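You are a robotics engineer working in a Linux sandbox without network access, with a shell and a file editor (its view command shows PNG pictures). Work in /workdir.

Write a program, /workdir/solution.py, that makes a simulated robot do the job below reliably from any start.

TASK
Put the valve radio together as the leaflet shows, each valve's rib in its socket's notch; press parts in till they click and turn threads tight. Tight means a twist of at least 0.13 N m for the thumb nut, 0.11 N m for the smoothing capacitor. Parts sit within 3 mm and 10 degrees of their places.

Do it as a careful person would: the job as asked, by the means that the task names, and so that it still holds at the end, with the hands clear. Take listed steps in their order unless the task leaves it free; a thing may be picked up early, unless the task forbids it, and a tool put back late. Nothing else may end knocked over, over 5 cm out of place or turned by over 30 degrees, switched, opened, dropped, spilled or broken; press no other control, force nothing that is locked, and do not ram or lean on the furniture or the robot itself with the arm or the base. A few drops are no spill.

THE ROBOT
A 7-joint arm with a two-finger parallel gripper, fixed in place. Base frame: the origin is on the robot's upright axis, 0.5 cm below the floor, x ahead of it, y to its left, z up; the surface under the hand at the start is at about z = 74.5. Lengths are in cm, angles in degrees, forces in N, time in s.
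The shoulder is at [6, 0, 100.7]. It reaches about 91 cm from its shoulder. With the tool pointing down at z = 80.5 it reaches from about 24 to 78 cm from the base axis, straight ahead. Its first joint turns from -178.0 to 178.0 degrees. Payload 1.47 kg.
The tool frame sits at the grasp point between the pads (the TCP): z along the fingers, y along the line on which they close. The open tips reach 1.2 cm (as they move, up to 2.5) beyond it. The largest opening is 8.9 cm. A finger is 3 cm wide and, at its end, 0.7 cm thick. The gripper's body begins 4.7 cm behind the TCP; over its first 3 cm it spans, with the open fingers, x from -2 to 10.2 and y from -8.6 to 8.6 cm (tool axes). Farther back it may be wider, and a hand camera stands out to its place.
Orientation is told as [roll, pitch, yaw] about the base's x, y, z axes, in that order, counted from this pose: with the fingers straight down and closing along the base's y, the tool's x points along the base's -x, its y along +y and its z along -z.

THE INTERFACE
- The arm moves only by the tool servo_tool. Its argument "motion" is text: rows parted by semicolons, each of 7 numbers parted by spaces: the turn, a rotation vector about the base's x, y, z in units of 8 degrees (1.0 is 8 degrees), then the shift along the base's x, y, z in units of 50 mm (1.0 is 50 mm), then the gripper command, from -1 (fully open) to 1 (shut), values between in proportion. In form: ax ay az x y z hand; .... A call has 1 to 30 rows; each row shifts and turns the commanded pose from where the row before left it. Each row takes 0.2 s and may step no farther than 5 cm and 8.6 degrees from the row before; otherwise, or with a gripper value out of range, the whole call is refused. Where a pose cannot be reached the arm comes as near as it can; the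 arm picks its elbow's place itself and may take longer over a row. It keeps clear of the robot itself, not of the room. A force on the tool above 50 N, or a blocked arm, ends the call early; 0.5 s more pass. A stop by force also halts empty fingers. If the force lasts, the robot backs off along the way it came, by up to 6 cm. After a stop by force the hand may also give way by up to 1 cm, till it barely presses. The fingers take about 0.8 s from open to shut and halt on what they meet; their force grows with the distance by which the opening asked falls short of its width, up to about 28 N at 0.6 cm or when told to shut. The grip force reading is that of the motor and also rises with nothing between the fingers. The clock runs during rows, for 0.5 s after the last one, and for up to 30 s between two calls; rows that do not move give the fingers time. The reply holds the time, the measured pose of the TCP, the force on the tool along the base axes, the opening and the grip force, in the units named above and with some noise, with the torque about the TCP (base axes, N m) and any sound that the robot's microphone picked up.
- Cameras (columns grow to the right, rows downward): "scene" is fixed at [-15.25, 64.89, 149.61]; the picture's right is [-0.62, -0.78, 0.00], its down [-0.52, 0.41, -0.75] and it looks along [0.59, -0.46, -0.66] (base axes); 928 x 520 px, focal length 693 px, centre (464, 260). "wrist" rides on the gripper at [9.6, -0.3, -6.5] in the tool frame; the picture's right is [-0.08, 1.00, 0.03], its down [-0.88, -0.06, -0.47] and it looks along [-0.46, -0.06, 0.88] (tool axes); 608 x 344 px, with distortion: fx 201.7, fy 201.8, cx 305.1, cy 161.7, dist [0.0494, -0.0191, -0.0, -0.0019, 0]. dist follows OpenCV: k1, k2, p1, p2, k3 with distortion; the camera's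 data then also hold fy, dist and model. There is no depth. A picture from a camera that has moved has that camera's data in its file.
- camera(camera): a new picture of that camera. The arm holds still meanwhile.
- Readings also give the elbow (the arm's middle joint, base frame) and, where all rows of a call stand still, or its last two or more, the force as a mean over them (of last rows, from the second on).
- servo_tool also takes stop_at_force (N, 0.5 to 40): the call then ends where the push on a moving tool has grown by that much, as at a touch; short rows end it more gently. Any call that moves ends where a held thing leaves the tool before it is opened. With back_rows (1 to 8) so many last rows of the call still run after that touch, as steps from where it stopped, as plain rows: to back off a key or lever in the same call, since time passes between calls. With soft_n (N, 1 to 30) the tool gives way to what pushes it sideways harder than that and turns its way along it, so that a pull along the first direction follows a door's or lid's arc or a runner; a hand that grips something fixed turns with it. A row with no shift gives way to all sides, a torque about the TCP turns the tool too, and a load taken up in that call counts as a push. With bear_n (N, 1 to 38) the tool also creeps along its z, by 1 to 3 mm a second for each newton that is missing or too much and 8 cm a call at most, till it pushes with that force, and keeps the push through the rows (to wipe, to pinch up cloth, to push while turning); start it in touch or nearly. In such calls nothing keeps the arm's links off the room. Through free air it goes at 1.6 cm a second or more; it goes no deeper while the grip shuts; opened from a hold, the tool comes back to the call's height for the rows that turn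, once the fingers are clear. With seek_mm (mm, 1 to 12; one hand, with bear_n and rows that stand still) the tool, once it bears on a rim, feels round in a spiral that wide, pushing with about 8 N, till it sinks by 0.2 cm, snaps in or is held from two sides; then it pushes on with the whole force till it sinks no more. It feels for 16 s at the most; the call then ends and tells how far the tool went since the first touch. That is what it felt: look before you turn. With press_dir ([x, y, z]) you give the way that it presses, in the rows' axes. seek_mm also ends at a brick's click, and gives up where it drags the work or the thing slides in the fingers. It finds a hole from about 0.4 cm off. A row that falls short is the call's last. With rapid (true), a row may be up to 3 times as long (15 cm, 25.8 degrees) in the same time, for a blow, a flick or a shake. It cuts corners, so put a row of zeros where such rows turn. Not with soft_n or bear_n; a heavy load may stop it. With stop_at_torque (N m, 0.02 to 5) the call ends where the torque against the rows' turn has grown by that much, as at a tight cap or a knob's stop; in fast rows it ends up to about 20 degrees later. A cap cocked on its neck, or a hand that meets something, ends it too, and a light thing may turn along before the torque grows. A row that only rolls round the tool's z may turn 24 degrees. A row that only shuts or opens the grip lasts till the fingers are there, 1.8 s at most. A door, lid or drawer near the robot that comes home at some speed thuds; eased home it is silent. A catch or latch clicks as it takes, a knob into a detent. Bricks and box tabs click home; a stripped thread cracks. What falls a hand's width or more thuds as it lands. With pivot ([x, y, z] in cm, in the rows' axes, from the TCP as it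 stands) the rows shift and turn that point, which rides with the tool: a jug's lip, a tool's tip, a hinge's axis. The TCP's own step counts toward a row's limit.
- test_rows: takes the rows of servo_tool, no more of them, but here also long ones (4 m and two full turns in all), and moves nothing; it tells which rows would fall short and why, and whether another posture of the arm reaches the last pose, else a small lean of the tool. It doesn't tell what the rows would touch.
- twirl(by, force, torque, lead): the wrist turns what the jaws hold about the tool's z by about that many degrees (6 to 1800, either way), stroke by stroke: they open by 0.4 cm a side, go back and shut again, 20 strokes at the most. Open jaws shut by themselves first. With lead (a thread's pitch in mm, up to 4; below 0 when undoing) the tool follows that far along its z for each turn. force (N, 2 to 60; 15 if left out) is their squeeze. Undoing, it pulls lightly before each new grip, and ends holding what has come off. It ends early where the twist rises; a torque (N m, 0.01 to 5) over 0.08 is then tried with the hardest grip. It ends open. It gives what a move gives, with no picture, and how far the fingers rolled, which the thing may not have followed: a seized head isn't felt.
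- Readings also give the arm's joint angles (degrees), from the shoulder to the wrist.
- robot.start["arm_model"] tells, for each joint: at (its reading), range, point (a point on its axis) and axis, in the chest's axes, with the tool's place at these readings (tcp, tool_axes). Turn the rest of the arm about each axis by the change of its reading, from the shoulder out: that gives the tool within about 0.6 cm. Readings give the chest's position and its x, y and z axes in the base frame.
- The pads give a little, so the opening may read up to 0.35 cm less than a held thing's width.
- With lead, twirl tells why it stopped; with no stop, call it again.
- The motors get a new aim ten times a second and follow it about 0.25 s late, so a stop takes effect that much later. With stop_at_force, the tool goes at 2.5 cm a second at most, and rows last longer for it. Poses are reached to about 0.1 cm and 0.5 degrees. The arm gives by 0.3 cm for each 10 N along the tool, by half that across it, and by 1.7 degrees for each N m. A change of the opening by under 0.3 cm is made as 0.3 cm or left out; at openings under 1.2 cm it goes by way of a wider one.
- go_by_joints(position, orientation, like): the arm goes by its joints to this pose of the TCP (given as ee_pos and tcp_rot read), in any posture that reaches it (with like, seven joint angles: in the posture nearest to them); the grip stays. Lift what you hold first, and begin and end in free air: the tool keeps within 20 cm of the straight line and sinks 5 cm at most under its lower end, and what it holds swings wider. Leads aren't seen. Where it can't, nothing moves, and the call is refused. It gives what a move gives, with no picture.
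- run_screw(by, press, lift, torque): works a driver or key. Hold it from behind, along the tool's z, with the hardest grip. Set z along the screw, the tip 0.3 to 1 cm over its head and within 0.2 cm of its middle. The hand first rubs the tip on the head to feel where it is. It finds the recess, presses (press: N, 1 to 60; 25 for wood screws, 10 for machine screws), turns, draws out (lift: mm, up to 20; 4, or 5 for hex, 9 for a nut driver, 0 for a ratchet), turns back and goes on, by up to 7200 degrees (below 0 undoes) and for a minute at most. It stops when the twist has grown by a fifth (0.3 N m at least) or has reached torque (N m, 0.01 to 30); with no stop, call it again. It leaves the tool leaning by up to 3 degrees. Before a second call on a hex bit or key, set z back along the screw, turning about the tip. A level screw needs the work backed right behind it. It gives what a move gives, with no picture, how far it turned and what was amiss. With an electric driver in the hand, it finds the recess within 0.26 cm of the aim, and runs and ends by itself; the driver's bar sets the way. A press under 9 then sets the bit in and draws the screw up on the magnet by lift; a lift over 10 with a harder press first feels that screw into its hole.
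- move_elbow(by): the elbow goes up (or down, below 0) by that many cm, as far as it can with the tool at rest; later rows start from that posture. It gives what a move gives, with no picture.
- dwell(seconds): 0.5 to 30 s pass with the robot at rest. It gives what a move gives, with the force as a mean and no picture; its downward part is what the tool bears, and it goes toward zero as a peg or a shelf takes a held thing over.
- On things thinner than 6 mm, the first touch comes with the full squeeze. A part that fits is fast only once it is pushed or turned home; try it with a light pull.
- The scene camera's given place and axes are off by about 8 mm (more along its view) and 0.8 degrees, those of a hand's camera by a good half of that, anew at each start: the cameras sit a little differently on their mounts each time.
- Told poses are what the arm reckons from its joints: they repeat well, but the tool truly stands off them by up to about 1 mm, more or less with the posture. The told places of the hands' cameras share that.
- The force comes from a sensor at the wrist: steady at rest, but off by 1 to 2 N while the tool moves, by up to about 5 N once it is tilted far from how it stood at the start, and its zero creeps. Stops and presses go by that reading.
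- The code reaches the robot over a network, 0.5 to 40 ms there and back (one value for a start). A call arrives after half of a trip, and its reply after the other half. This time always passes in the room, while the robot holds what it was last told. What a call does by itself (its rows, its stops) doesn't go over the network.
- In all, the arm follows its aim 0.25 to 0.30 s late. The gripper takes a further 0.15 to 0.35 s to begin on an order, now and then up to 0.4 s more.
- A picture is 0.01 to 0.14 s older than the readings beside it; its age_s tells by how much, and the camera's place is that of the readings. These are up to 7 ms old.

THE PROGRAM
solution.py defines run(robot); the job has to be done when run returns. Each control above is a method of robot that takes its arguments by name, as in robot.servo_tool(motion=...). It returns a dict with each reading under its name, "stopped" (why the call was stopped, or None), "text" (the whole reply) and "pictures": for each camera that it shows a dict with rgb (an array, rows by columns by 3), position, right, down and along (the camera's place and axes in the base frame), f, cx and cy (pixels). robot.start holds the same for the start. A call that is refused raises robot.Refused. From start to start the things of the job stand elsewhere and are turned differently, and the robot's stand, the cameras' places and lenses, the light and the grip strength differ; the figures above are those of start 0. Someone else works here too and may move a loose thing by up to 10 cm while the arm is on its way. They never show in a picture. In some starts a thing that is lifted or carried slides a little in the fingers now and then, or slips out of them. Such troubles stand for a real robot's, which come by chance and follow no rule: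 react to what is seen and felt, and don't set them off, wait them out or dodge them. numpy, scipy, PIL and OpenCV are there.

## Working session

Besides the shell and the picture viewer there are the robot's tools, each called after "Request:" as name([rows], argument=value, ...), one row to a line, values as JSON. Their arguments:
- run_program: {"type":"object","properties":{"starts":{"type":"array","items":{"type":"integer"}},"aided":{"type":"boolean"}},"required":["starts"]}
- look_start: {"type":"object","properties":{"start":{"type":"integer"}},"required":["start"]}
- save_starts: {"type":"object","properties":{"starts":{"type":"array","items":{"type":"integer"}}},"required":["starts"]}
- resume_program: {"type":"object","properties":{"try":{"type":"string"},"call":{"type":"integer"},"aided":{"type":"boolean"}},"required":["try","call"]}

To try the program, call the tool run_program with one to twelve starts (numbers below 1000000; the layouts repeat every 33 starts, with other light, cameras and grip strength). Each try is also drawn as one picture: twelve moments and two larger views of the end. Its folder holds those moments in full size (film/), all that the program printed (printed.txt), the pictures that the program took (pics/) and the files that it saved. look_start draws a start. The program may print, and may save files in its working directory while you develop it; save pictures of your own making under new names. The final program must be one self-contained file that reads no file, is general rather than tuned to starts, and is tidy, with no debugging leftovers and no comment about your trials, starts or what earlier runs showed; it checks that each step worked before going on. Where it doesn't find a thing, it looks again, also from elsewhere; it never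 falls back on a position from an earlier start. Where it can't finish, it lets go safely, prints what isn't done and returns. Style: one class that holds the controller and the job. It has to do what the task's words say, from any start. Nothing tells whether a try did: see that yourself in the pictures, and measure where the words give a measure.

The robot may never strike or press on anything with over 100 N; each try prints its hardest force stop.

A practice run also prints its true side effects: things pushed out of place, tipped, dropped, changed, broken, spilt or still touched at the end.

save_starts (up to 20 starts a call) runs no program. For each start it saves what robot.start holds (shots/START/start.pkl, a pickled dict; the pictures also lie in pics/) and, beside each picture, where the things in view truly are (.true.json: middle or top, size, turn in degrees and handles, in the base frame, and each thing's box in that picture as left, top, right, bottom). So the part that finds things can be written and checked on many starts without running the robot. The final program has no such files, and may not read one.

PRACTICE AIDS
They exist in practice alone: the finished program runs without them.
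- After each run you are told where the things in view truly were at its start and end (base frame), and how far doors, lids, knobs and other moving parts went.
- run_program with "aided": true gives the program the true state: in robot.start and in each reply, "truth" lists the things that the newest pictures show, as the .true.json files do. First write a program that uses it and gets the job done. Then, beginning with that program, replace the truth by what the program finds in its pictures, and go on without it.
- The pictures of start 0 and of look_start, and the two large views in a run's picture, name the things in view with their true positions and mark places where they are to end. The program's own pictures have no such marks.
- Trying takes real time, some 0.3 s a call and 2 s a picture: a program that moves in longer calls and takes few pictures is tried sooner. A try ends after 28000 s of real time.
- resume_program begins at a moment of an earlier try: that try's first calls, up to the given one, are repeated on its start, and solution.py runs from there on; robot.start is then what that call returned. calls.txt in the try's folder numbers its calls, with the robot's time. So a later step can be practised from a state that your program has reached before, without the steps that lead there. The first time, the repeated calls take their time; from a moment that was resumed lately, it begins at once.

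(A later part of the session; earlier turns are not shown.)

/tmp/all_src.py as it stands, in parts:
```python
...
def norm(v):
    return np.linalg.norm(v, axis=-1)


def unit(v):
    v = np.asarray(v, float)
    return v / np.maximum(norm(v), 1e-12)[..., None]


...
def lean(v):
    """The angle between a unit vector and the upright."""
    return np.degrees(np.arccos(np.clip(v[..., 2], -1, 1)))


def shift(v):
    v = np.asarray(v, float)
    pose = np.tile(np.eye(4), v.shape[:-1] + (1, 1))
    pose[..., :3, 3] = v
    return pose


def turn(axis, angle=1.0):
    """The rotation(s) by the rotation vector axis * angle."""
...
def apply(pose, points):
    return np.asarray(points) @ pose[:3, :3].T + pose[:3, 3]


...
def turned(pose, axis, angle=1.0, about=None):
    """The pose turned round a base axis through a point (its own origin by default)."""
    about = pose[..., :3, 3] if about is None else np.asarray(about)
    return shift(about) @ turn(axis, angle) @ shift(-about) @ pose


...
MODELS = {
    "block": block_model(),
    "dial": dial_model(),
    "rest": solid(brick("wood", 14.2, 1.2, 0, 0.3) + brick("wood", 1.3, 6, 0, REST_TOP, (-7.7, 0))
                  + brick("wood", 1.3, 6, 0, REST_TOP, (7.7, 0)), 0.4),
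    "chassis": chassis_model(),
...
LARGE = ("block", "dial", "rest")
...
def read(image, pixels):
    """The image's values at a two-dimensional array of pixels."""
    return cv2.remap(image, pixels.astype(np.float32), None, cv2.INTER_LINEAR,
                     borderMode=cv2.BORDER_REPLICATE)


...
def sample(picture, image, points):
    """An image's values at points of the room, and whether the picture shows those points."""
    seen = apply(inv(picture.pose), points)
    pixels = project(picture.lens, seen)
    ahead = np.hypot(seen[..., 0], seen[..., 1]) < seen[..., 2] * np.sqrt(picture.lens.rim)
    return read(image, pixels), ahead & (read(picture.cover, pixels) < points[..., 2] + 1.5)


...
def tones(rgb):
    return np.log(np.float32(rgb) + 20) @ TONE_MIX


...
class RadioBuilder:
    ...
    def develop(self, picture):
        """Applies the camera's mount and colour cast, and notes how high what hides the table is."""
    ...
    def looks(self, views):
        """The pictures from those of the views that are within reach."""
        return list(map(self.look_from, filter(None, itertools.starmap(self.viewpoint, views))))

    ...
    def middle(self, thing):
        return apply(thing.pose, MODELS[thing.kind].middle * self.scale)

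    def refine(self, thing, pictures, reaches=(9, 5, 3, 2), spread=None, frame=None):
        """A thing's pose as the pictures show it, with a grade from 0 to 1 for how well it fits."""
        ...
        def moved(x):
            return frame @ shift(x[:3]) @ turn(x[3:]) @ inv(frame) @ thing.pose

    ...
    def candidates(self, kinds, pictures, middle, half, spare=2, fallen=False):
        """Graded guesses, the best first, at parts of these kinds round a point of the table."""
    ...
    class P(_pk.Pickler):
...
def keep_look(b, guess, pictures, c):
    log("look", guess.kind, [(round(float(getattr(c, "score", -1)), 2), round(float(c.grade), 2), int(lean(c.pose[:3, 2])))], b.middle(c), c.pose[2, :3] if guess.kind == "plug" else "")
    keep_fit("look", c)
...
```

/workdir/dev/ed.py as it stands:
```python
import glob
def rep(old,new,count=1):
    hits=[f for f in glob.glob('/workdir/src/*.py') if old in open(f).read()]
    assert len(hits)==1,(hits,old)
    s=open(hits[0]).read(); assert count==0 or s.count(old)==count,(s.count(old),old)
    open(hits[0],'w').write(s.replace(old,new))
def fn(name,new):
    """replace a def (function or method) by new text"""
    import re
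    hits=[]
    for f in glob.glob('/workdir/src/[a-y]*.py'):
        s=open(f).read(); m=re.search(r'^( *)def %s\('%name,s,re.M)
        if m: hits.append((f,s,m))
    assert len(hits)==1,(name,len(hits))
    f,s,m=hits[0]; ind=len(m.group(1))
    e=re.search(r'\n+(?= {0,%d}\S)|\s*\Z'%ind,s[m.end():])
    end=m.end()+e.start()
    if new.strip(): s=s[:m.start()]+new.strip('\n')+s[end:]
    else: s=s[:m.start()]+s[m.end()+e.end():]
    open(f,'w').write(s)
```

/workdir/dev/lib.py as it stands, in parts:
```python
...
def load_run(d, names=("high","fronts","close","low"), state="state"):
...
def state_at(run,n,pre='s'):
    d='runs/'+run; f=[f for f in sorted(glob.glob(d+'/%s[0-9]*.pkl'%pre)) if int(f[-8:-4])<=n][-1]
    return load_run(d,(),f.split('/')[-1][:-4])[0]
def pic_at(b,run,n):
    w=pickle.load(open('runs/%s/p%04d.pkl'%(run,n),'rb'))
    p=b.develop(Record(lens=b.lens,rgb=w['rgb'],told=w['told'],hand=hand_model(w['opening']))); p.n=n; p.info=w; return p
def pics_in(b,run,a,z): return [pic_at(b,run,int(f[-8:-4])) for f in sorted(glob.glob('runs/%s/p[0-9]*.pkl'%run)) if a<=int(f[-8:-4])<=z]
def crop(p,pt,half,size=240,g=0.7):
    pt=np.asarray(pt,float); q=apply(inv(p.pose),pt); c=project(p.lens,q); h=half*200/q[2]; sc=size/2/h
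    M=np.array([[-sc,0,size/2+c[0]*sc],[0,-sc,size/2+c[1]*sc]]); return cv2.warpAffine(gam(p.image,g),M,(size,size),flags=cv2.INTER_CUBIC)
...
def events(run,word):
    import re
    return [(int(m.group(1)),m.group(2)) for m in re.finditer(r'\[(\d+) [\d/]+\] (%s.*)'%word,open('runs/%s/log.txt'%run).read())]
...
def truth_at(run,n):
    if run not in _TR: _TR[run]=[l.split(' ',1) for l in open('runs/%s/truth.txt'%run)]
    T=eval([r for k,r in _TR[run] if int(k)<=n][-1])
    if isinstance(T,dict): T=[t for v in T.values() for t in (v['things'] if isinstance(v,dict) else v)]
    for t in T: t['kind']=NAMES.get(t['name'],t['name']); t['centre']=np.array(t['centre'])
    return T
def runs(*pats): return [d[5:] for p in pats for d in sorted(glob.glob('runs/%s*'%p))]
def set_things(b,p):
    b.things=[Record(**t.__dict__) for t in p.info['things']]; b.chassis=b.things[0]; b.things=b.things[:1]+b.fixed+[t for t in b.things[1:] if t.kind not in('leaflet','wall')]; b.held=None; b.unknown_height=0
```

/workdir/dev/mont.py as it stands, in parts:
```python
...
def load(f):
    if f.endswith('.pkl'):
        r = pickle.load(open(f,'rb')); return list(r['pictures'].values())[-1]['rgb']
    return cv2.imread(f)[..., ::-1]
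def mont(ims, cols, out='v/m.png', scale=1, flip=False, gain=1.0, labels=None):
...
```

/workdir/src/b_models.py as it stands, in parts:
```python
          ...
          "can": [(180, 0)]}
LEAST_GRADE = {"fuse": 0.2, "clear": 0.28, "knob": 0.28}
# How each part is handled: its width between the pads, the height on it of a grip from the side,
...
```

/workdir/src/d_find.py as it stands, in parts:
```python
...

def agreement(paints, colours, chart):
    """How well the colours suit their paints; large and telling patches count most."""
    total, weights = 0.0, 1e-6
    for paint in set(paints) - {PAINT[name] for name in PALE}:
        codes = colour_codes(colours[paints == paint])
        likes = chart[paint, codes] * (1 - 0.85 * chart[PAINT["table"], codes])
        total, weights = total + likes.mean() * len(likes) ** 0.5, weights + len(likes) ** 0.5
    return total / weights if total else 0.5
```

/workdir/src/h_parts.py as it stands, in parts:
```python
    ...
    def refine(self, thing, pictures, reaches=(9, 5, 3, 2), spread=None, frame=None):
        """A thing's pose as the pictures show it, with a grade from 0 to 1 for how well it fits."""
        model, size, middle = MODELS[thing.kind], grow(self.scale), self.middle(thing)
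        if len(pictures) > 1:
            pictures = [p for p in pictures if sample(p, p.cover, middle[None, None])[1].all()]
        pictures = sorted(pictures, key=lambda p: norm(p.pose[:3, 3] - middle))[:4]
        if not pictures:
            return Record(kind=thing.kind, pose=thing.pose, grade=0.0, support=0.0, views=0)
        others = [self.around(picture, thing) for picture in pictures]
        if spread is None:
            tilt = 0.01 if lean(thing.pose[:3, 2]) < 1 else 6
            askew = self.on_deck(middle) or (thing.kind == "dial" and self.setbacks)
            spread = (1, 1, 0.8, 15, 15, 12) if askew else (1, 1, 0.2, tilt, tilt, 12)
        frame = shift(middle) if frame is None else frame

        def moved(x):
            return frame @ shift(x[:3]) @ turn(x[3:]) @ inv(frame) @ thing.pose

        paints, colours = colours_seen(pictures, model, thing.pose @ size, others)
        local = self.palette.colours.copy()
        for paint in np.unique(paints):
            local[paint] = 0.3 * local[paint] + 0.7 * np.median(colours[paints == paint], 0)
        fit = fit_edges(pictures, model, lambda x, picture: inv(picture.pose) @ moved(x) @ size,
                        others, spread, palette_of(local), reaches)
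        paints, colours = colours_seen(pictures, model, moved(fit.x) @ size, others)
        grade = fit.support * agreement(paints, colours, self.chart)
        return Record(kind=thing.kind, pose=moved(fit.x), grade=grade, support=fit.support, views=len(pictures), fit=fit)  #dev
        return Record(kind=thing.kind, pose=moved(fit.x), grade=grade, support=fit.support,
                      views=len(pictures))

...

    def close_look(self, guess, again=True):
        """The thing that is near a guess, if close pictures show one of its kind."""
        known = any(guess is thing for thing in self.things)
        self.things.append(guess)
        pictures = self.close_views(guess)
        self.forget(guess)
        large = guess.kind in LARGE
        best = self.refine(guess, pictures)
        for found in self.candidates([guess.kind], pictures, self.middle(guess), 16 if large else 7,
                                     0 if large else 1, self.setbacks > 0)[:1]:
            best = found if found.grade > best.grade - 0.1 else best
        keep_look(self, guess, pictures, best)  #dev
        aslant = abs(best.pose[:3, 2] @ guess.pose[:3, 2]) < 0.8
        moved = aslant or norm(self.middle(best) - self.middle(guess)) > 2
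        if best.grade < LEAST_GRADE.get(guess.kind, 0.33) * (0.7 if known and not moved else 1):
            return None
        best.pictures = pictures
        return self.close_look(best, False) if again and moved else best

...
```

View /workdir/v/m.png

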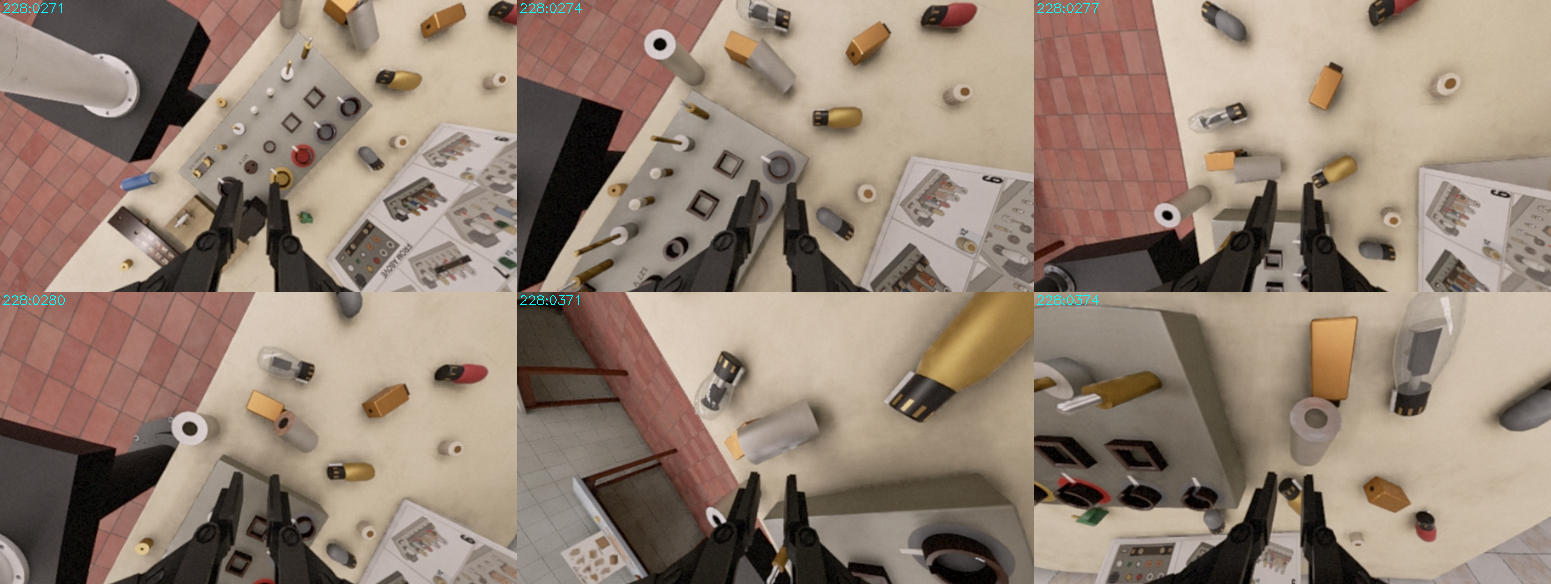

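```bash
cd /workdir && cat > /tmp/t1.py <<'E'
exec(open('/workdir/dev/lib.py').read())
import re
def leaning(self, part, pictures):
    out=[]
    across = unit(np.cross(part.pose[:3, 2], Z))
    for angle in (-35,-18,18,35):
        pose = turned(part.pose, across, angle, self.middle(part))
        low=lambda p: apply(p, MODELS[part.kind].points*self.scale)[:,2].min()
        pose = shift((low(part.pose)-low(pose))*Z)@pose
        out.append(self.refine(Record(kind=part.kind,pose=pose),pictures,(12,8,5,3,2),(1,1,0.8,15,15,12)))
    return max(out,key=lambda s:s.grade)
for run in runs('033'):
    for n,t in events(run,'look '):
        kind=t.split()[1]
        if kind in LARGE: continue
        p=np.array(re.findall(r'\[([-\d. ]+)\]',t)[0].split(),float)
        T=[x for x in truth_at(run,n) if x['kind']==kind and norm(x['centre']-p)<3]
        if not T: continue
        tl=T[0]['tilt']; 
        if min(abs(tl-a) for a in (0,90,180))>9 and kind!='plug': print(run,n,t,tl,T[0]['centre'])
E
python3 /tmp/t1.py
```

```text
033_start228 374 look shield [(0.35, 0.2, 94)] [45.92 34.49 76.2 ]  60 [46.  34.7 77.6]
033_start228 380 look shield [(0.35, 0.21, 92)] [45.94 34.46 76.04]  60 [46.  34.7 77.6]
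033_start228 448 look shield [(0.35, 0.15, 76)] [45.97 34.52 76.52]  60 [46.  34.7 77.6]
033_start228 460 look shield [(0.34, 0.15, 80)] [46.15 34.84 76.36]  60 [46.  34.7 77.6]
033_start228 526 look shield [(0.35, 0.19, 91)] [45.97 34.46 76.11]  60 [46.  34.7 77.6]
033_start228 542 look shield [(0.42, 0.18, 105)] [46.55 34.39 76.27]  60 [46.  34.7 77.6]
```

```bash
cd /workdir && cat > /tmp/t1.py <<'E'
exec(open('/workdir/dev/lib.py').read())
import re
def leaning(self, part, pictures):
    out=[]
    across = unit(np.cross(part.pose[:3, 2], Z))
    for angle in (-30,-15,15,30):
      for flip in (0,180):
        pose = turned(part.pose, across, angle+flip, self.middle(part))
        low=lambda p: apply(p, MODELS[part.kind].points*self.scale)[:,2].min()
        pose = shift((low(part.pose)-low(pose))*Z)@pose
        out.append(self.refine(Record(kind=part.kind,pose=pose),pictures,(12,8,5,3,2),(1,1,0.8,15,15,12)))
    return max(out,key=lambda s:s.grade)
cases=[('033_start228',n) for n in (374,380,448,460,526,542)]
cases+=[('033_start226',n) for n,t in events('033_start226','look clear') if 1900<n<2100]
for run,n in cases:
    b=state_at(run,n,'t'); P=pics_in(b,run,n-5,n)[-2:]; set_things(b,P[-1]); g=b.things.pop(); b.setbacks=1
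    best=b.refine(g,P)
    for found in b.candidates([g.kind],P,b.middle(g),7,1,True)[:1]: best=found if found.grade>best.grade-.1 else best
    t=time.time(); l=leaning(b,best,P)
    print(run,n,g.kind,'%.2f'%best.grade,b.middle(best),int(lean(best.pose[:3,2])),'| %.2f'%l.grade,b.middle(l),int(lean(l.pose[:3,2])),'%.1fs'%(time.time()-t),[(x['centre'],x['tilt']) for x in truth_at(run,n) if x['kind']==g.kind and norm(x['centre']-b.middle(l))<5])
E
python3 /tmp/t1.py
```

```text
033_start228 374 shield 0.20 [45.92 34.49 76.2 ] 94 | 0.29 [45.86 34.68 77.61] 59 0.4s [(array([46. , 34.7, 77.6]), 60)]
033_start228 380 shield 0.21 [45.94 34.46 76.04] 92 | 0.25 [45.92 34.68 77.55] 59 0.4s [(array([46. , 34.7, 77.6]), 60)]
033_start228 448 shield 0.15 [45.97 34.52 76.52] 76 | 0.24 [45.86 34.67 77.59] 59 0.4s [(array([46. , 34.7, 77.6]), 60)]
033_start228 460 shield 0.15 [46.15 34.84 76.36] 80 | 0.19 [46.33 35.   76.16] 83 0.5s [(array([46. , 34.7, 77.6]), 60)]
033_start228 526 shield 0.19 [45.97 34.46 76.11] 91 | 0.22 [45.92 34.68 77.56] 60 0.4s [(array([46. , 34.7, 77.6]), 60)]
033_start228 542 shield 0.18 [46.55 34.39 76.27] 105 | 0.15 [45.89 34.63 77.5 ] 59 0.5s [(array([46. , 34.7, 77.6]), 60)]
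033_start226 1920 clear 0.19 [47.18  5.08 76.25] 86 | 0.21 [46.74  5.5  78.12] 63 0.6s [(array([46.8,  3.5, 76.1]), 85)]
033_start226 1926 clear 0.28 [49.49  6.71 76.21] 83 | 0.44 [48.74  6.69 77.15] 71 0.6s [(array([46.8,  3.5, 76.1]), 85)]
033_start226 1934 clear 0.34 [46.58  4.27 76.18] 80 | 0.36 [46.31  4.11 77.08] 63 0.6s [(array([46.8,  3.5, 76.1]), 85)]
033_start226 1940 clear 0.30 [50.9   9.23 76.2 ] 85 | 0.27 [50.84  8.86 77.85] 52 0.3s []
033_start226 1958 clear 0.18 [49.99  7.73 76.12] 78 | 0.40 [49.19  8.9  75.09] 89 0.6s []
033_start226 1969 clear 0.14 [52.74  7.   76.17] 81 | 0.16 [52.51  6.66 76.07] 113 0.6s []
033_start226 1980 clear 0.31 [49.67  8.22 76.08] 75 | 0.48 [49.24  7.77 76.73] 66 0.5s [(array([46.8,  3.5, 76.1]), 85)]
033_start226 1995 clear 0.51 [48.89  9.26 76.19] 83 | 0.48 [48.2   9.3  78.24] 55 0.6s []
033_start226 2002 clear 0.34 [47.06  3.01 76.16] 82 | 0.32 [47.41  2.88 77.03] 81 0.3s [(array([46.8,  3.5, 76.1]), 85)]
033_start226 2010 clear 0.53 [47.2   3.56 76.18] 82 | 0.33 [47.82  3.17 76.  ] 105 0.3s [(array([46.8,  3.5, 76.1]), 85)]
```

```bash
cd /workdir && cat > dev/looks.py <<'E'
# re-evaluates the close looks of a run: python3 dev/looks.py kind run...
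exec(open('/workdir/dev/lib.py').read())
import re
def cases(kind,*pats):
    for run in runs(*pats):
        b=None
        for n,t in events(run,'look '+kind):
            if b is None: b=load_run('runs/'+run,())[0]
            P=pics_in(b,run,n-9,n)[-2:]; set_things(b,P[-1]); g=b.things.pop(); b.setbacks=1
            if g.kind!=kind: continue
            P=[p for p in P if p.info['things'][-1].kind==kind and np.allclose(p.info['things'][-1].pose,g.pose)]
            for p in P: b.develop(p)
            yield run,n,b,P,g
def best_of(b,P,g):
    best=b.refine(g,P)
    for found in b.candidates([g.kind],P,b.middle(g),7,1,True)[:1]: best=found if found.grade>best.grade-.1 else best
    return best
def err(run,n,b,best):
    T=[(norm(x['centre']-b.middle(best)),x) for k in (n,n-3) for x in truth_at(run,k) if x['kind']==best.kind]
    return min(T+[(99,{'tilt':-1})],key=lambda e:e[0])
if __name__=='__main__' and len(sys.argv)>2:
    for run,n,b,P,g in cases(sys.argv[1],*sys.argv[2:]):
        best=best_of(b,P,g); e,x=err(run,n,b,best)
        print(run[9:],n,'g %.2f s %.2f'%(best.grade,best.support),'lean',int(lean(best.pose[:3,2])),'err %.1f'%e,x['tilt'])
E
python3 dev/looks.py shield 033 | awk '$8!=0' | column -c 200
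```

```text
bash: column: command not found
```

```bash
cd /workdir && python3 dev/looks.py shield 033 | awk '$8!=0' | paste - - - 
```

```text
216 143 g 0.72 s 0.79 lean 90 err 0.1 90	216 194 g 0.51 s 0.75 lean 89 err 0.1 90	216 213 g 0.39 s 0.55 lean 88 err 0.5 90
216 262 g 0.59 s 0.68 lean 90 err 0.1 90	216 311 g 0.58 s 0.79 lean 90 err 0.1 90	216 317 g 0.57 s 0.81 lean 89 err 0.2 90
216 336 g 0.58 s 0.84 lean 90 err 0.1 90	216 386 g 0.69 s 0.72 lean 90 err 0.1 90	224 133 g 0.56 s 0.61 lean 90 err 0.2 90
224 139 g 0.40 s 0.51 lean 89 err 0.2 90	224 158 g 0.49 s 0.52 lean 90 err 0.1 90	224 209 g 0.74 s 0.77 lean 88 err 0.1 89
224 226 g 0.67 s 0.77 lean 89 err 0.1 89	224 280 g 0.46 s 0.57 lean 90 err 0.1 90	224 286 g 0.50 s 0.60 lean 90 err 0.1 90
224 344 g 0.52 s 0.61 lean 90 err 0.1 90	224 350 g 0.60 s 0.73 lean 90 err 0.2 90	224 368 g 0.38 s 0.57 lean 90 err 0.2 90
224 383 g 0.66 s 0.71 lean 89 err 0.2 90	224 433 g 0.56 s 0.61 lean 91 err 0.2 90	224 448 g 0.60 s 0.66 lean 92 err 0.1 90
224 464 g 0.32 s 0.36 lean 90 err 0.2 90	224 480 g 0.42 s 0.57 lean 90 err 0.1 90	225 133 g 0.46 s 0.66 lean 90 err 0.1 90
225 152 g 0.75 s 0.81 lean 89 err 0.2 90	225 202 g 0.23 s 0.45 lean 174 err 3.5 90	225 220 g 0.68 s 0.69 lean 89 err 0.1 90
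225 268 g 0.75 s 0.81 lean 90 err 0.1 90	225 319 g 0.35 s 0.48 lean 116 err 19.6 90	225 326 g 0.49 s 0.66 lean 9 err 16.0 90
225 332 g 0.27 s 0.61 lean 5 err 21.5 90	225 347 g 0.59 s 0.69 lean 88 err 0.1 90	225 397 g 0.67 s 0.81 lean 90 err 0.1 90
225 403 g 0.68 s 0.73 lean 92 err 0.1 90	225 419 g 0.67 s 0.78 lean 89 err 0.1 90	226 175 g 0.60 s 0.68 lean 90 err 0.1 90
226 181 g 0.58 s 0.74 lean 89 err 0.2 90	226 231 g 0.28 s 0.35 lean 89 err 0.1 90	226 237 g 0.28 s 0.44 lean 85 err 0.2 90
226 243 g 0.09 s 0.23 lean 176 err 4.3 0	226 249 g 0.37 s 0.73 lean 91 err 0.1 90	226 255 g 0.58 s 0.68 lean 89 err 0.1 90
226 261 g 0.23 s 0.37 lean 88 err 0.1 90	226 278 g 0.37 s 0.53 lean 93 err 0.2 90	226 331 g 0.62 s 0.65 lean 90 err 0.1 90
226 382 g 0.29 s 0.38 lean 93 err 0.5 90	226 388 g 0.27 s 0.44 lean 175 err 15.8 90	226 394 g 0.45 s 0.46 lean 10 err 12.3 90
226 400 g 0.13 s 0.26 lean 171 err 18.6 90	226 409 g 0.30 s 0.38 lean 96 err 0.6 90	226 415 g 0.29 s 0.42 lean 156 err 14.6 90
226 421 g 0.28 s 0.41 lean 8 err 11.7 90	226 473 g 0.30 s 0.38 lean 85 err 0.3 90	226 479 g 0.35 s 0.43 lean 92 err 0.4 90
226 485 g 0.20 s 0.21 lean 8 err 7.2 90	226 518 g 0.45 s 0.72 lean 90 err 0.1 90	227 142 g 0.43 s 0.46 lean 95 err 0.2 90
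227 148 g 0.46 s 0.49 lean 97 err 0.4 90	227 167 g 0.34 s 0.40 lean 93 err 0.8 90	227 218 g 0.41 s 0.46 lean 97 err 0.4 90
227 312 g 0.54 s 0.59 lean 91 err 0.1 90	227 318 g 0.56 s 0.65 lean 90 err 0.1 90	227 334 g 0.43 s 0.49 lean 90 err 0.1 90
227 385 g 0.57 s 0.63 lean 91 err 0.2 90	227 404 g 0.46 s 0.53 lean 90 err 0.1 90	227 411 g 0.69 s 0.80 lean 90 err 0.1 90
227 427 g 0.45 s 0.47 lean 90 err 0.1 90	228 128 g 0.45 s 0.57 lean 89 err 0.1 90	228 134 g 0.35 s 0.67 lean 89 err 0.2 90
228 152 g 0.46 s 0.52 lean 92 err 0.2 90	228 231 g 0.44 s 0.51 lean 90 err 0.2 90	228 237 g 0.31 s 0.34 lean 178 err 5.5 90
228 286 g 0.25 s 0.35 lean 12 err 14.5 60	228 292 g 0.19 s 0.48 lean 176 err 6.8 60	228 298 g 0.11 s 0.25 lean 166 err 11.5 0
228 304 g 0.14 s 0.28 lean 92 err 10.1 0	228 310 g 0.19 s 0.42 lean 178 err 6.8 60	228 316 g 0.20 s 0.29 lean 17 err 18.9 60
228 322 g 0.09 s 0.16 lean 173 err 14.0 60	228 374 g 0.20 s 0.38 lean 94 err 1.4 60	228 380 g 0.21 s 0.40 lean 92 err 1.6 60
228 384 g 0.16 s 0.33 lean 87 err 50.9 60	228 393 g 0.12 s 0.24 lean 90 err 88.0 0	228 448 g 0.15 s 0.38 lean 76 err 1.1 60
228 454 g 0.30 s 0.39 lean 10 err 20.0 60	228 460 g 0.15 s 0.31 lean 80 err 1.3 60	228 466 g 0.23 s 0.31 lean 7 err 19.6 60
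228 473 g 0.17 s 0.34 lean 86 err 86.8 0	228 526 g 0.19 s 0.38 lean 91 err 1.5 60	228 534 g 0.17 s 0.33 lean 93 err 86.5 0
228 534 g 0.17 s 0.33 lean 93 err 86.5 0	228 542 g 0.18 s 0.38 lean 105 err 1.5 60	228 550 g 0.14 s 0.28 lean 93 err 86.5 0
229 135 g 0.48 s 0.53 lean 90 err 0.1 90	229 141 g 0.54 s 0.59 lean 90 err 0.1 90	229 157 g 0.32 s 0.42 lean 90 err 0.1 90
229 208 g 0.44 s 0.47 lean 90 err 0.1 90	229 226 g 0.45 s 0.55 lean 89 err 0.0 90	229 277 g 0.48 s 0.51 lean 90 err 0.0 90
229 292 g 0.54 s 0.64 lean 88 err 0.1 90	229 307 g 0.51 s 0.56 lean 90 err 0.0 90	229 322 g 0.66 s 0.73 lean 90 err 0.0 90
229 373 g 0.53 s 0.58 lean 90 err 0.0 90	229 393 g 0.40 s 0.58 lean 90 err 0.0 90	229 409 g 0.59 s 0.75 lean 89 err 0.2 90
229 458 g 0.47 s 0.60 lean 91 err 0.0 90	229 477 g 0.82 s 0.84 lean 90 err 0.0 90	229 493 g 0.68 s 0.78 lean 89 err 0.1 90
```

```bash
cd /workdir && cat > /tmp/t2.py <<'E'
import sys; A=sys.argv[1:]; sys.argv=sys.argv[:1]
exec(open('/workdir/dev/looks.py').read())
out=[]
for run in runs('033')[int(A[0])::2]:
  b0,P0=load_run('runs/'+run,('low','close')); low=P0['low']
  first=state_at(run,200,'s')
  for kind in ('fuse','nut','shield','knob','clear','plug'):
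    homes=[first.middle(t) for t in state_at(run,int(sorted(glob.glob('runs/%s/s[0-9]*.pkl'%run))[0][-8:-4]),'s').things if t.kind==kind]
    for _,n,b,P,g in cases(kind,run):
        best=best_of(b,P,g); e,x=err(run,n,b,best)
        if min([norm(h-b.middle(best)) for h in homes]+[9])<1.5: continue
        old=b.refine(best,low,(2,2),(.2,.2,.1,1,1,3))
        out.append(dict(run=run,n=n,kind=kind,grade=best.grade,support=best.support,err=e,old=old.grade,olds=old.support,views=old.views,pose=best.pose,lean=lean(best.pose[:3,2])))
pickle.dump(out,open('/tmp/looks%s.pkl'%A[0],'wb'))
E
(python3 /tmp/t2.py 0 & python3 /tmp/t2.py 1; wait) 2>&1 | tail; python3 - <<'E'
import pickle,numpy as np,cv2
D=sum((pickle.load(open('/tmp/looks%d.pkl'%i,'rb')) for i in (0,1)),[])
ims=[]
for k in ('fuse','nut','shield','knob','clear','plug'):
    im=np.full((330,400,3),255,np.uint8)
    for v in np.arange(0,1,.1): cv2.line(im,(int(v*400),0),(int(v*400),330),(220,)*3); cv2.line(im,(0,320-int(v*400)),(400,320-int(v*400)),(220,)*3)
    cv2.putText(im,k,(10,20),0,.7,(0,0,0),2)
    for d in D:
        if d['kind']==k: cv2.circle(im,(int(d['grade']*400),320-int(d['old']*400)),3,(0,160,0) if d['err']<.6 else (0,160,255) if d['err']<2.5 else (0,0,255),-1)
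    ims.append(cv2.copyMakeBorder(im,1,1,1,1,0))
cv2.imwrite('/workdir/v/m.png',np.vstack([np.hstack(ims[:3]),np.hstack(ims[3:])]))
E
```

```text
(no output)
```

View /workdir/v/m.png

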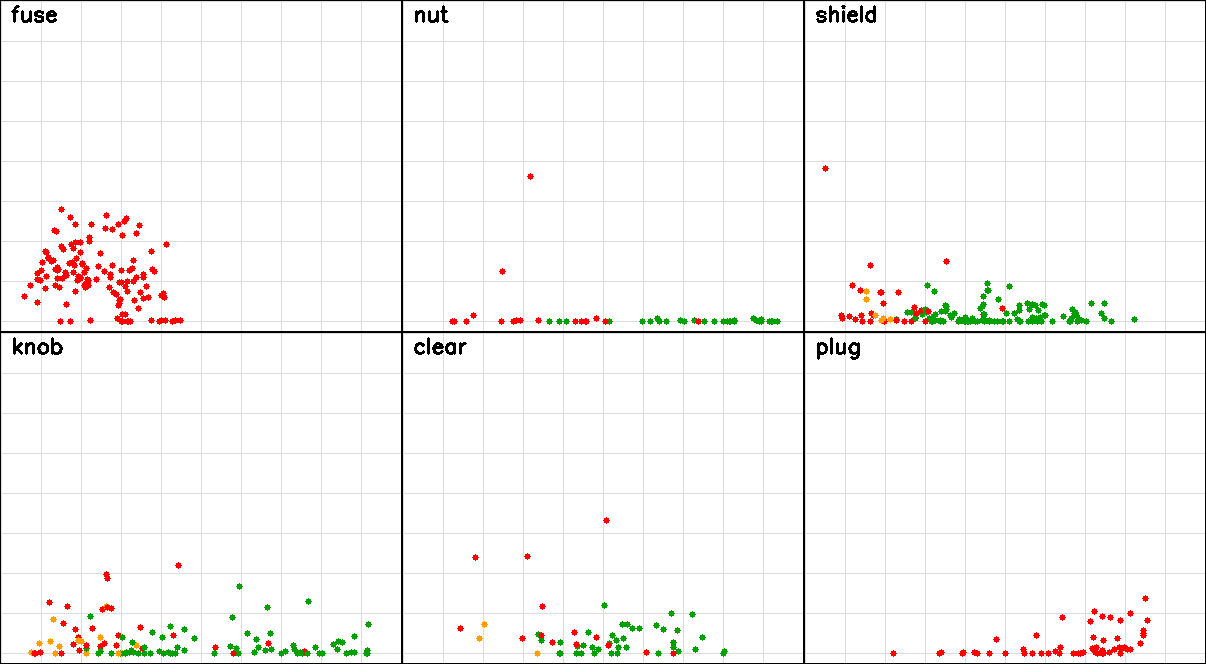

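```bash
cd /workdir && rm v/m.png; cat > /tmp/t3.py <<'E'
exec(open('/workdir/dev/lib.py').read())
D=sum((pickle.load(open('/tmp/looks%d.pkl'%i,'rb')) for i in (0,1)),[])
D=sorted([d for d in D if d['kind']=='fuse' and d['grade']>0.2],key=lambda d:d['old'])
B={};ims=[];L=[]
for d in D[:84]:
    b=B.setdefault(d['run'],None) or load_run('runs/'+d['run'],())[0]; B[d['run']]=b
    p=pic_at(b,d['run'],d['n']); ims.append(crop(p,d['pose'][:3,3],3.2,128)); L.append('%s:%d %d %d'%(d['run'][-2:],d['n'],d['grade']*100,d['old']*100))
print(len(D)); mont(ims,12,labels=L)
E
python3 /tmp/t3.py
```

```text
79
```

View /workdir/v/m.png

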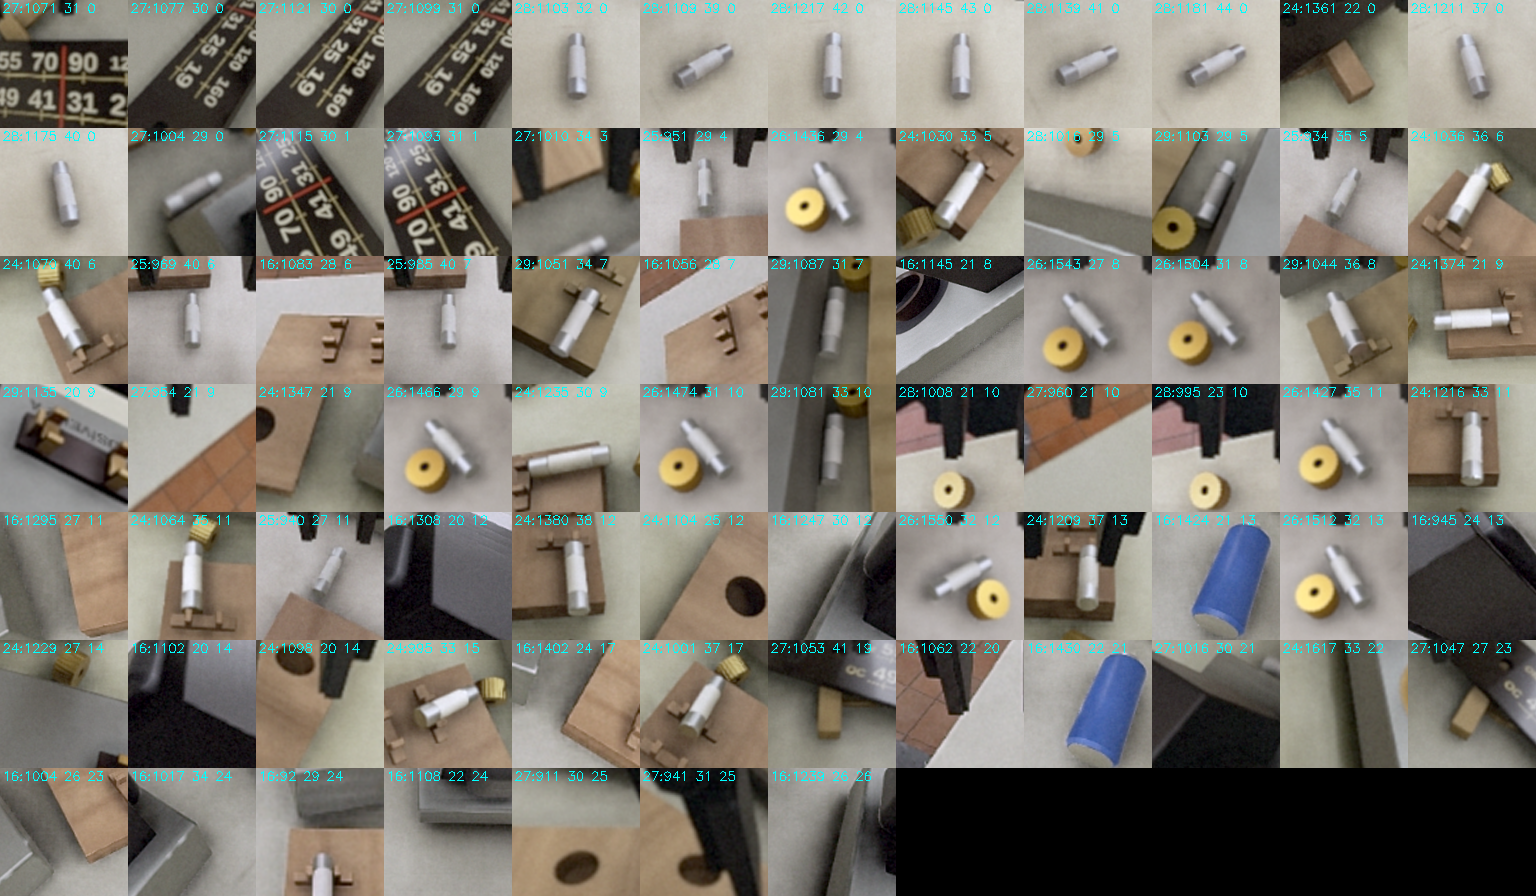

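```bash
cd /workdir && rm v/m.png; cat > /tmp/t4.py <<'E'
exec(open('/workdir/dev/lib.py').read())
D=sum((pickle.load(open('/tmp/looks%d.pkl'%i,'rb')) for i in (0,1)),[])
D=sorted([d for d in D if d['kind']=='fuse' and d['grade']>0.2],key=lambda d:d['old'])
lab='FFFFTTTTTTFT'+'TTFFFTTTFTTT'+'TTFTTFTFTTTT'+'FFFTTTTFFFTT'+'FTTFTFFTTFTF'+'FFFTFTFFFFFF'+'FFFFFFF'
B={};R=[]
for d,l in zip(D,lab):
    d['lab']=l
    b=B.setdefault(d['run'],None) or load_run('runs/'+d['run'],())[0]; B[d['run']]=b
    F=[]
    for p in pics_in(b,d['run'],d['n']-5,d['n'])[-2:]:
        m,ax=d['pose'][:3,3],d['pose'][:3,2]; ac=unit(np.cross(ax,m-p.pose[:3,3]))
        pts=m+np.linspace(-.8,.8,9)[:,None,None]*ax+np.linspace(-.9,.9,13)[:,None]*ac
        T=tones(sample(p,p.image,pts)[0]); body=T[:,5:8]
        br=body[...,0].max(1); 
        F.append([np.percentile(br-T[:,:4,0].min(1),25),np.percentile(br-T[:,9:,0].min(1),25),br.std(),br.mean()-tones(b.palette.colours[0])[0],*body.mean((0,1))[1:]])
    F=np.array(F); R.append((l,d['run'][-2:],d['n'],np.round(np.r_[d['grade'],F[:,:2].min(1).mean(),F[:,:2].min(),F[:,2:].mean(0)]*100).astype(int)))
pickle.dump(D,open('/tmp/fuses.pkl','wb'))
for r in sorted(R,key=lambda r:(r[0],r[3][1])): print(*r)
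E
python3 /tmp/t4.py | paste - - -
```

```text
F 16 1062 [  22  -78 -143   10 -102   18   19]	F 28 995 [  24  -66 -141   44  -50    1    5]	F 28 1008 [  22  -52 -109   42  -48    2    5]
F 16 1239 [  26  -37  -42    3 -100    3    9]	F 16 1430 [ 22 -30 -33   7 -60 -15 -40]	F 16 1017 [ 35 -30 -48  12 -88   2  10]
F 27 941 [ 31 -30 -52  27 -80   3  11]	F 24 1617 [ 34 -24 -45   2 -80   1  15]	F 16 1083 [ 29 -21 -41   3 -13  12  18]
F 16 1424 [ 21 -21 -22   3 -67 -23 -57]	F 16 1247 [  30  -19  -32    7 -110    3    8]	F 16 1056 [ 28 -18 -34   2 -14  11  17]
F 16 1295 [ 27 -17 -27   4 -54   3   8]	F 27 1016 [  30  -14  -24   21 -125    3   13]	F 27 911 [ 31 -11 -12   2 -20  10  24]
F 27 1010 [ 34 -10 -10   2 -44   2  11]	F 24 1347 [ 21  -9  -9   2 -72   2  19]	F 16 1108 [ 23  -9 -19  19 -81   4   8]
F 28 1016 [ 30  -6  -8   2 -23   4  10]	F 29 1135 [ 21  -3  -8   7 -66  10  17]	F 16 1102 [ 20  -3 -10  20 -39   2  -5]
F 24 1098 [ 20  -2  -3  11 -40  20  33]	F 16 1145 [ 21  -1  -8  25 -49   1  -4]	F 24 1104 [ 26  -1  -2   3 -34  21  33]
F 16 945 [ 24   0  -2   3 -65   2   2]	F 27 1071 [ 32   1 -69  29 -91  18  23]	F 16 1402 [ 25   1   0   3 -29  17  27]
F 16 92 [ 29   2   1   6 -49  12  19]	F 16 1308 [ 21   3   1   2 -36   0  -5]	F 16 1004 [ 26   3   0   6 -66   3   7]
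F 24 1229 [ 28   4  -2   7 -85   2  14]	F 27 954 [21  6  2  1 20  1  6]	F 27 960 [22  7  2  1 16  1  5]
F 27 1099 [ 32  13   4  43 -42   5  11]	F 24 1361 [ 22  13   1  14 -53  19  33]	F 27 1121 [ 30  15   4  44 -40   5  13]
F 27 1077 [ 30  24  15  40 -47   5  11]	F 27 1115 [ 30  28  23  47 -52  19  26]	F 27 1053 [ 41  29   2  34 -76  16  37]
F 27 1093 [ 31  34  28  47 -46  19  27]	F 27 1047 [ 28  38   5  36 -65  15  34]	T 25 940 [27  9  8  5 -9  1 -1]
T 25 969 [40 14 12  2  2  0 -3]	T 25 985 [41 15 14  2  5  0 -3]	T 25 934 [36 23 20  2  2  1 -3]
T 25 951 [29 25 22  1  1  0 -3]	T 28 1211 [38 33 28  2  5  0 -5]	T 28 1103 [32 35 33  1  9  0 -5]
T 28 1217 [43 36 33  4  3  1 -4]	T 28 1109 [40 37 35  3  3  1 -4]	T 28 1181 [45 39 37  4  8  1 -4]
T 28 1139 [41 40 40  2  6  0 -4]	T 28 1175 [40 41 33  4  3  0 -4]	T 28 1145 [44 43 41  3  4  1 -4]
T 24 1374 [22 51 -5  1 21  3  4]	T 27 1004 [29 52 44  4  3  2  0]	T 29 1087 [ 32  57  44   4 -20   2   2]
T 29 1103 [ 30  58  45   4 -26   3   2]	T 24 1235 [30 61 16  3 29  4  4]	T 29 1081 [ 33  63  47   7 -28   2   2]
T 26 1550 [32 71 70  1 25  0 -3]	T 26 1427 [36 72 67  3 22  0 -3]	T 26 1474 [32 73 69  2 25  0 -3]
T 26 1466 [30 74 68  2 25  0 -3]	T 26 1436 [30 75 75  3 24  0 -4]	T 26 1543 [27 75 68  1 27  0 -3]
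T 26 1512 [33 76 76  1 26  0 -4]	T 29 1051 [35 79 78  1 10  1 -1]	T 26 1504 [31 80 73  2 25  0 -4]
T 29 1044 [36 80 78  1 14  1 -1]	T 24 1209 [38 85 83  3 23  1  1]	T 24 1070 [41 92 92  3 33  0 -2]
T 24 1030 [33 94 90  2 40  0 -4]	T 24 1036 [37 95 87  3 26  1  1]	T 24 1216 [34 98 95  1 33  0 -2]
T 24 995 [33 99 98  1 29  0 -2]	T 24 1001 [38 99 99  3 24  0 -1]	T 24 1064 [ 36 102  92   3  33   0  -1]
T 24 1380 [ 38 108 108   2  34   0  -2]		
```

```bash
cd /workdir && cp -r src src_old6 && python3 - <<'E'
exec(open('dev/ed.py').read())
rep('''def agreement(paints, colours, chart):''','''def ridge(picture, fuse):
    """From 0 to 1: how well a fuse's body shows as evenly bright, and brighter than both flanks."""
    middle, axis = fuse[:3, 3], fuse[:3, 2]
    across = unit(np.cross(axis, middle - picture.pose[:3, 3]))
    points = np.linspace(-0.8, 0.8, 9)[:, None, None] * axis + np.linspace(-0.9, 0.9, 13)[:, None] * across
    light = tones(sample(picture, picture.image, middle + points)[0])[..., 0]
    body, flank = light[:, 5:8].max(1), np.maximum(light[:, :4].min(1), light[:, 9:].min(1))
    return np.clip((np.percentile(body - flank, 25) - 2 * body.std()) / 0.12, 0.2, 1)


def agreement(paints, colours, chart):''')
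rep('''        grade = fit.support * agreement(paints, colours, self.chart)
''','''        grade = fit.support * agreement(paints, colours, self.chart)
        if thing.kind == "fuse":
            grade *= np.mean([ridge(picture, moved(fit.x)) for picture in pictures])
''')
rep('''    def close_look(self, guess, again=True):''','''    def second_thoughts(self, part, pictures):
        """The best fit to a fallen part, which may lie farther along, or lean on something."""
        axis, points = part.pose[:3, 2], MODELS[part.kind].points * self.scale
        tries = [self.refine(Record(kind=part.kind, pose=shift(way * axis) @ part.pose), pictures)
                 for way in (-0.8, 0.8)]
        best = max([part] + tries, key=lambda seen: seen.grade)
        for angle in (-30, -15, 15, 30, 150, 165, 195, 210) * (part.kind != "clear"):
            pose = turned(part.pose, unit(np.cross(axis, Z)), angle, self.middle(part))
            pose[2, 3] += apply(part.pose, points)[:, 2].min() - apply(pose, points)[:, 2].min()
            seen = self.refine(Record(kind=part.kind, pose=pose), pictures, (12, 8, 5, 3, 2), ASKEW)
            best = seen if seen.grade > best.grade and seen.support > best.support + 0.2 else best
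        return best

    def close_look(self, guess, again=True):''')
rep('''            spread = (1, 1, 0.8, 15, 15, 12) if askew''','''            spread = ASKEW if askew''')
rep('''LEAST_GRADE = {''','''# How far the fit of a part that may not rest flat can stray, in place and in turn.
ASKEW = (1, 1, 0.8, 15, 15, 12)
LEAST_GRADE = {''')
rep('''        keep_look(self, guess, pictures, best)  #dev
''','''        if self.setbacks and best.grade < 0.45 and 45 < lean(best.pose[:3, 2]) < 135:
            best = self.second_thoughts(best, pictures)
        keep_look(self, guess, pictures, best)  #dev
''')
E
cat > /tmp/t5.py <<'E'
import sys; A=sys.argv[1:]; sys.argv=sys.argv[:1]
exec(open('/workdir/dev/looks.py').read())
for kind in A:
    for run,n,b,P,g in cases(kind,'033'):
        best=best_of(b,P,g)
        if best.grade<.45 and 45<lean(best.pose[:3,2])<135:
            s=b.second_thoughts(best,P)
            if s.grade>best.grade+.04 and s.grade>.22: print(kind,run[9:],n,*['| g %.2f s %.2f l %d e %.1f'%(x.grade,x.support,lean(x.pose[:3,2]),err(run,n,b,x)[0]) for x in (best,s)],'d %.1f'%norm(b.middle(best)-b.middle(s)))
E
(python3 /tmp/t5.py shield nut clear > /tmp/o1 & python3 /tmp/t5.py knob fuse > /tmp/o2; wait); cat /tmp/o1 /tmp/o2
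```

```text
shield 224 139 | g 0.40 s 0.51 l 89 e 0.2 | g 0.55 s 0.55 l 98 e 0.7 d 0.5
shield 225 319 | g 0.35 s 0.48 l 116 e 19.6 | g 0.40 s 0.53 l 120 e 19.2 d 0.8
shield 226 231 | g 0.28 s 0.35 l 89 e 0.1 | g 0.60 s 0.70 l 89 e 0.1 d 0.0
shield 226 237 | g 0.28 s 0.44 l 85 e 0.2 | g 0.54 s 0.71 l 89 e 0.1 d 0.2
shield 226 261 | g 0.23 s 0.37 l 88 e 0.1 | g 0.38 s 0.42 l 78 e 0.7 d 0.8
shield 227 167 | g 0.34 s 0.40 l 93 e 0.8 | g 0.73 s 0.83 l 90 e 0.1 d 0.8
shield 227 427 | g 0.45 s 0.47 l 90 e 0.1 | g 0.62 s 0.77 l 91 e 0.2 d 0.1
shield 228 134 | g 0.35 s 0.67 l 89 e 0.2 | g 0.46 s 0.50 l 86 e 0.2 d 0.3
shield 228 374 | g 0.20 s 0.38 l 94 e 1.4 | g 0.29 s 0.66 l 59 e 0.1 d 1.4
shield 228 384 | g 0.16 s 0.33 l 87 e 50.9 | g 0.23 s 0.45 l 87 e 50.8 d 0.6
shield 228 448 | g 0.15 s 0.38 l 76 e 1.1 | g 0.24 s 0.71 l 59 e 0.1 d 1.1
nut 227 835 | g 0.37 s 0.56 l 97 e 0.1 | g 0.44 s 0.69 l 101 e 0.1 d 0.0
nut 229 858 | g 0.18 s 0.21 l 93 e 11.8 | g 0.29 s 0.34 l 93 e 12.7 d 1.6
clear 226 1958 | g 0.18 s 0.20 l 78 e 5.3 | g 0.40 s 0.46 l 71 e 5.5 d 1.2
clear 226 1969 | g 0.14 s 0.19 l 81 e 6.9 | g 0.26 s 0.28 l 83 e 6.2 d 0.8
clear 226 1980 | g 0.31 s 0.35 l 75 e 5.5 | g 0.50 s 0.54 l 74 e 4.8 d 0.7
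clear 228 1614 | g 0.43 s 0.92 l 84 e 99.0 | g 0.60 s 0.91 l 85 e 99.0 d 0.1
knob 216 566 | g 0.16 s 0.31 l 89 e 5.2 | g 0.26 s 0.53 l 108 e 5.3 d 0.4
knob 224 573 | g 0.29 s 0.36 l 108 e 0.8 | g 0.39 s 0.59 l 107 e 0.5 d 0.3
knob 224 621 | g 0.42 s 0.62 l 91 e 0.1 | g 0.55 s 0.84 l 91 e 0.1 d 0.0
knob 225 609 | g 0.33 s 0.56 l 88 e 0.6 | g 0.39 s 0.65 l 86 e 0.4 d 0.5
knob 226 758 | g 0.08 s 0.15 l 87 e 1.6 | g 0.22 s 0.44 l 88 e 0.4 d 1.4
knob 226 777 | g 0.21 s 0.35 l 93 e 0.3 | g 0.54 s 0.62 l 95 e 0.3 d 0.1
knob 226 864 | g 0.22 s 0.45 l 92 e 0.3 | g 0.43 s 0.86 l 88 e 0.1 d 0.3
knob 226 903 | g 0.30 s 0.33 l 84 e 0.2 | g 0.37 s 0.42 l 78 e 0.3 d 0.1
knob 226 984 | g 0.34 s 0.42 l 89 e 0.2 | g 0.65 s 0.67 l 84 e 0.4 d 0.3
knob 226 1023 | g 0.28 s 0.40 l 89 e 0.3 | g 0.57 s 0.61 l 85 e 0.3 d 0.4
knob 226 1042 | g 0.42 s 0.46 l 79 e 0.5 | g 0.53 s 0.59 l 77 e 0.5 d 0.1
knob 226 1083 | g 0.34 s 0.41 l 82 e 0.8 | g 0.48 s 0.60 l 88 e 0.2 d 0.6
knob 226 1153 | g 0.33 s 0.39 l 90 e 0.2 | g 0.65 s 0.67 l 83 e 0.3 d 0.2
knob 226 1189 | g 0.24 s 0.34 l 88 e 0.2 | g 0.62 s 0.67 l 83 e 0.3 d 0.3
knob 227 698 | g 0.30 s 0.30 l 95 e 0.6 | g 0.40 s 0.40 l 95 e 1.0 d 0.4
fuse 224 888 | g 0.26 s 0.52 l 91 e 99.0 | g 0.31 s 0.63 l 92 e 99.0 d 0.2
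fuse 224 1030 | g 0.33 s 0.67 l 89 e 99.0 | g 0.38 s 0.77 l 82 e 99.0 d 0.7
fuse 224 1374 | g 0.13 s 0.44 l 95 e 99.0 | g 0.39 s 0.78 l 90 e 99.0 d 0.4
fuse 226 1436 | g 0.30 s 0.59 l 88 e 99.0 | g 0.34 s 0.68 l 88 e 99.0 d 0.4
fuse 227 1010 | g 0.20 s 0.39 l 88 e 99.0 | g 0.30 s 0.63 l 87 e 99.0 d 0.1
fuse 227 1115 | g 0.06 s 0.61 l 91 e 99.0 | g 0.25 s 0.58 l 91 e 99.0 d 0.9
fuse 229 1087 | g 0.32 s 0.63 l 90 e 99.0 | g 0.36 s 0.71 l 91 e 99.0 d 0.1
fuse 229 1103 | g 0.30 s 0.60 l 88 e 99.0 | g 0.38 s 0.76 l 88 e 99.0 d 0.1
fuse 229 1119 | g 0.24 s 0.49 l 93 e 99.0 | g 0.35 s 0.70 l 93 e 99.0 d 0.2
fuse 229 1135 | g 0.28 s 0.57 l 88 e 99.0 | g 0.36 s 0.73 l 88 e 99.0 d 0.0
```

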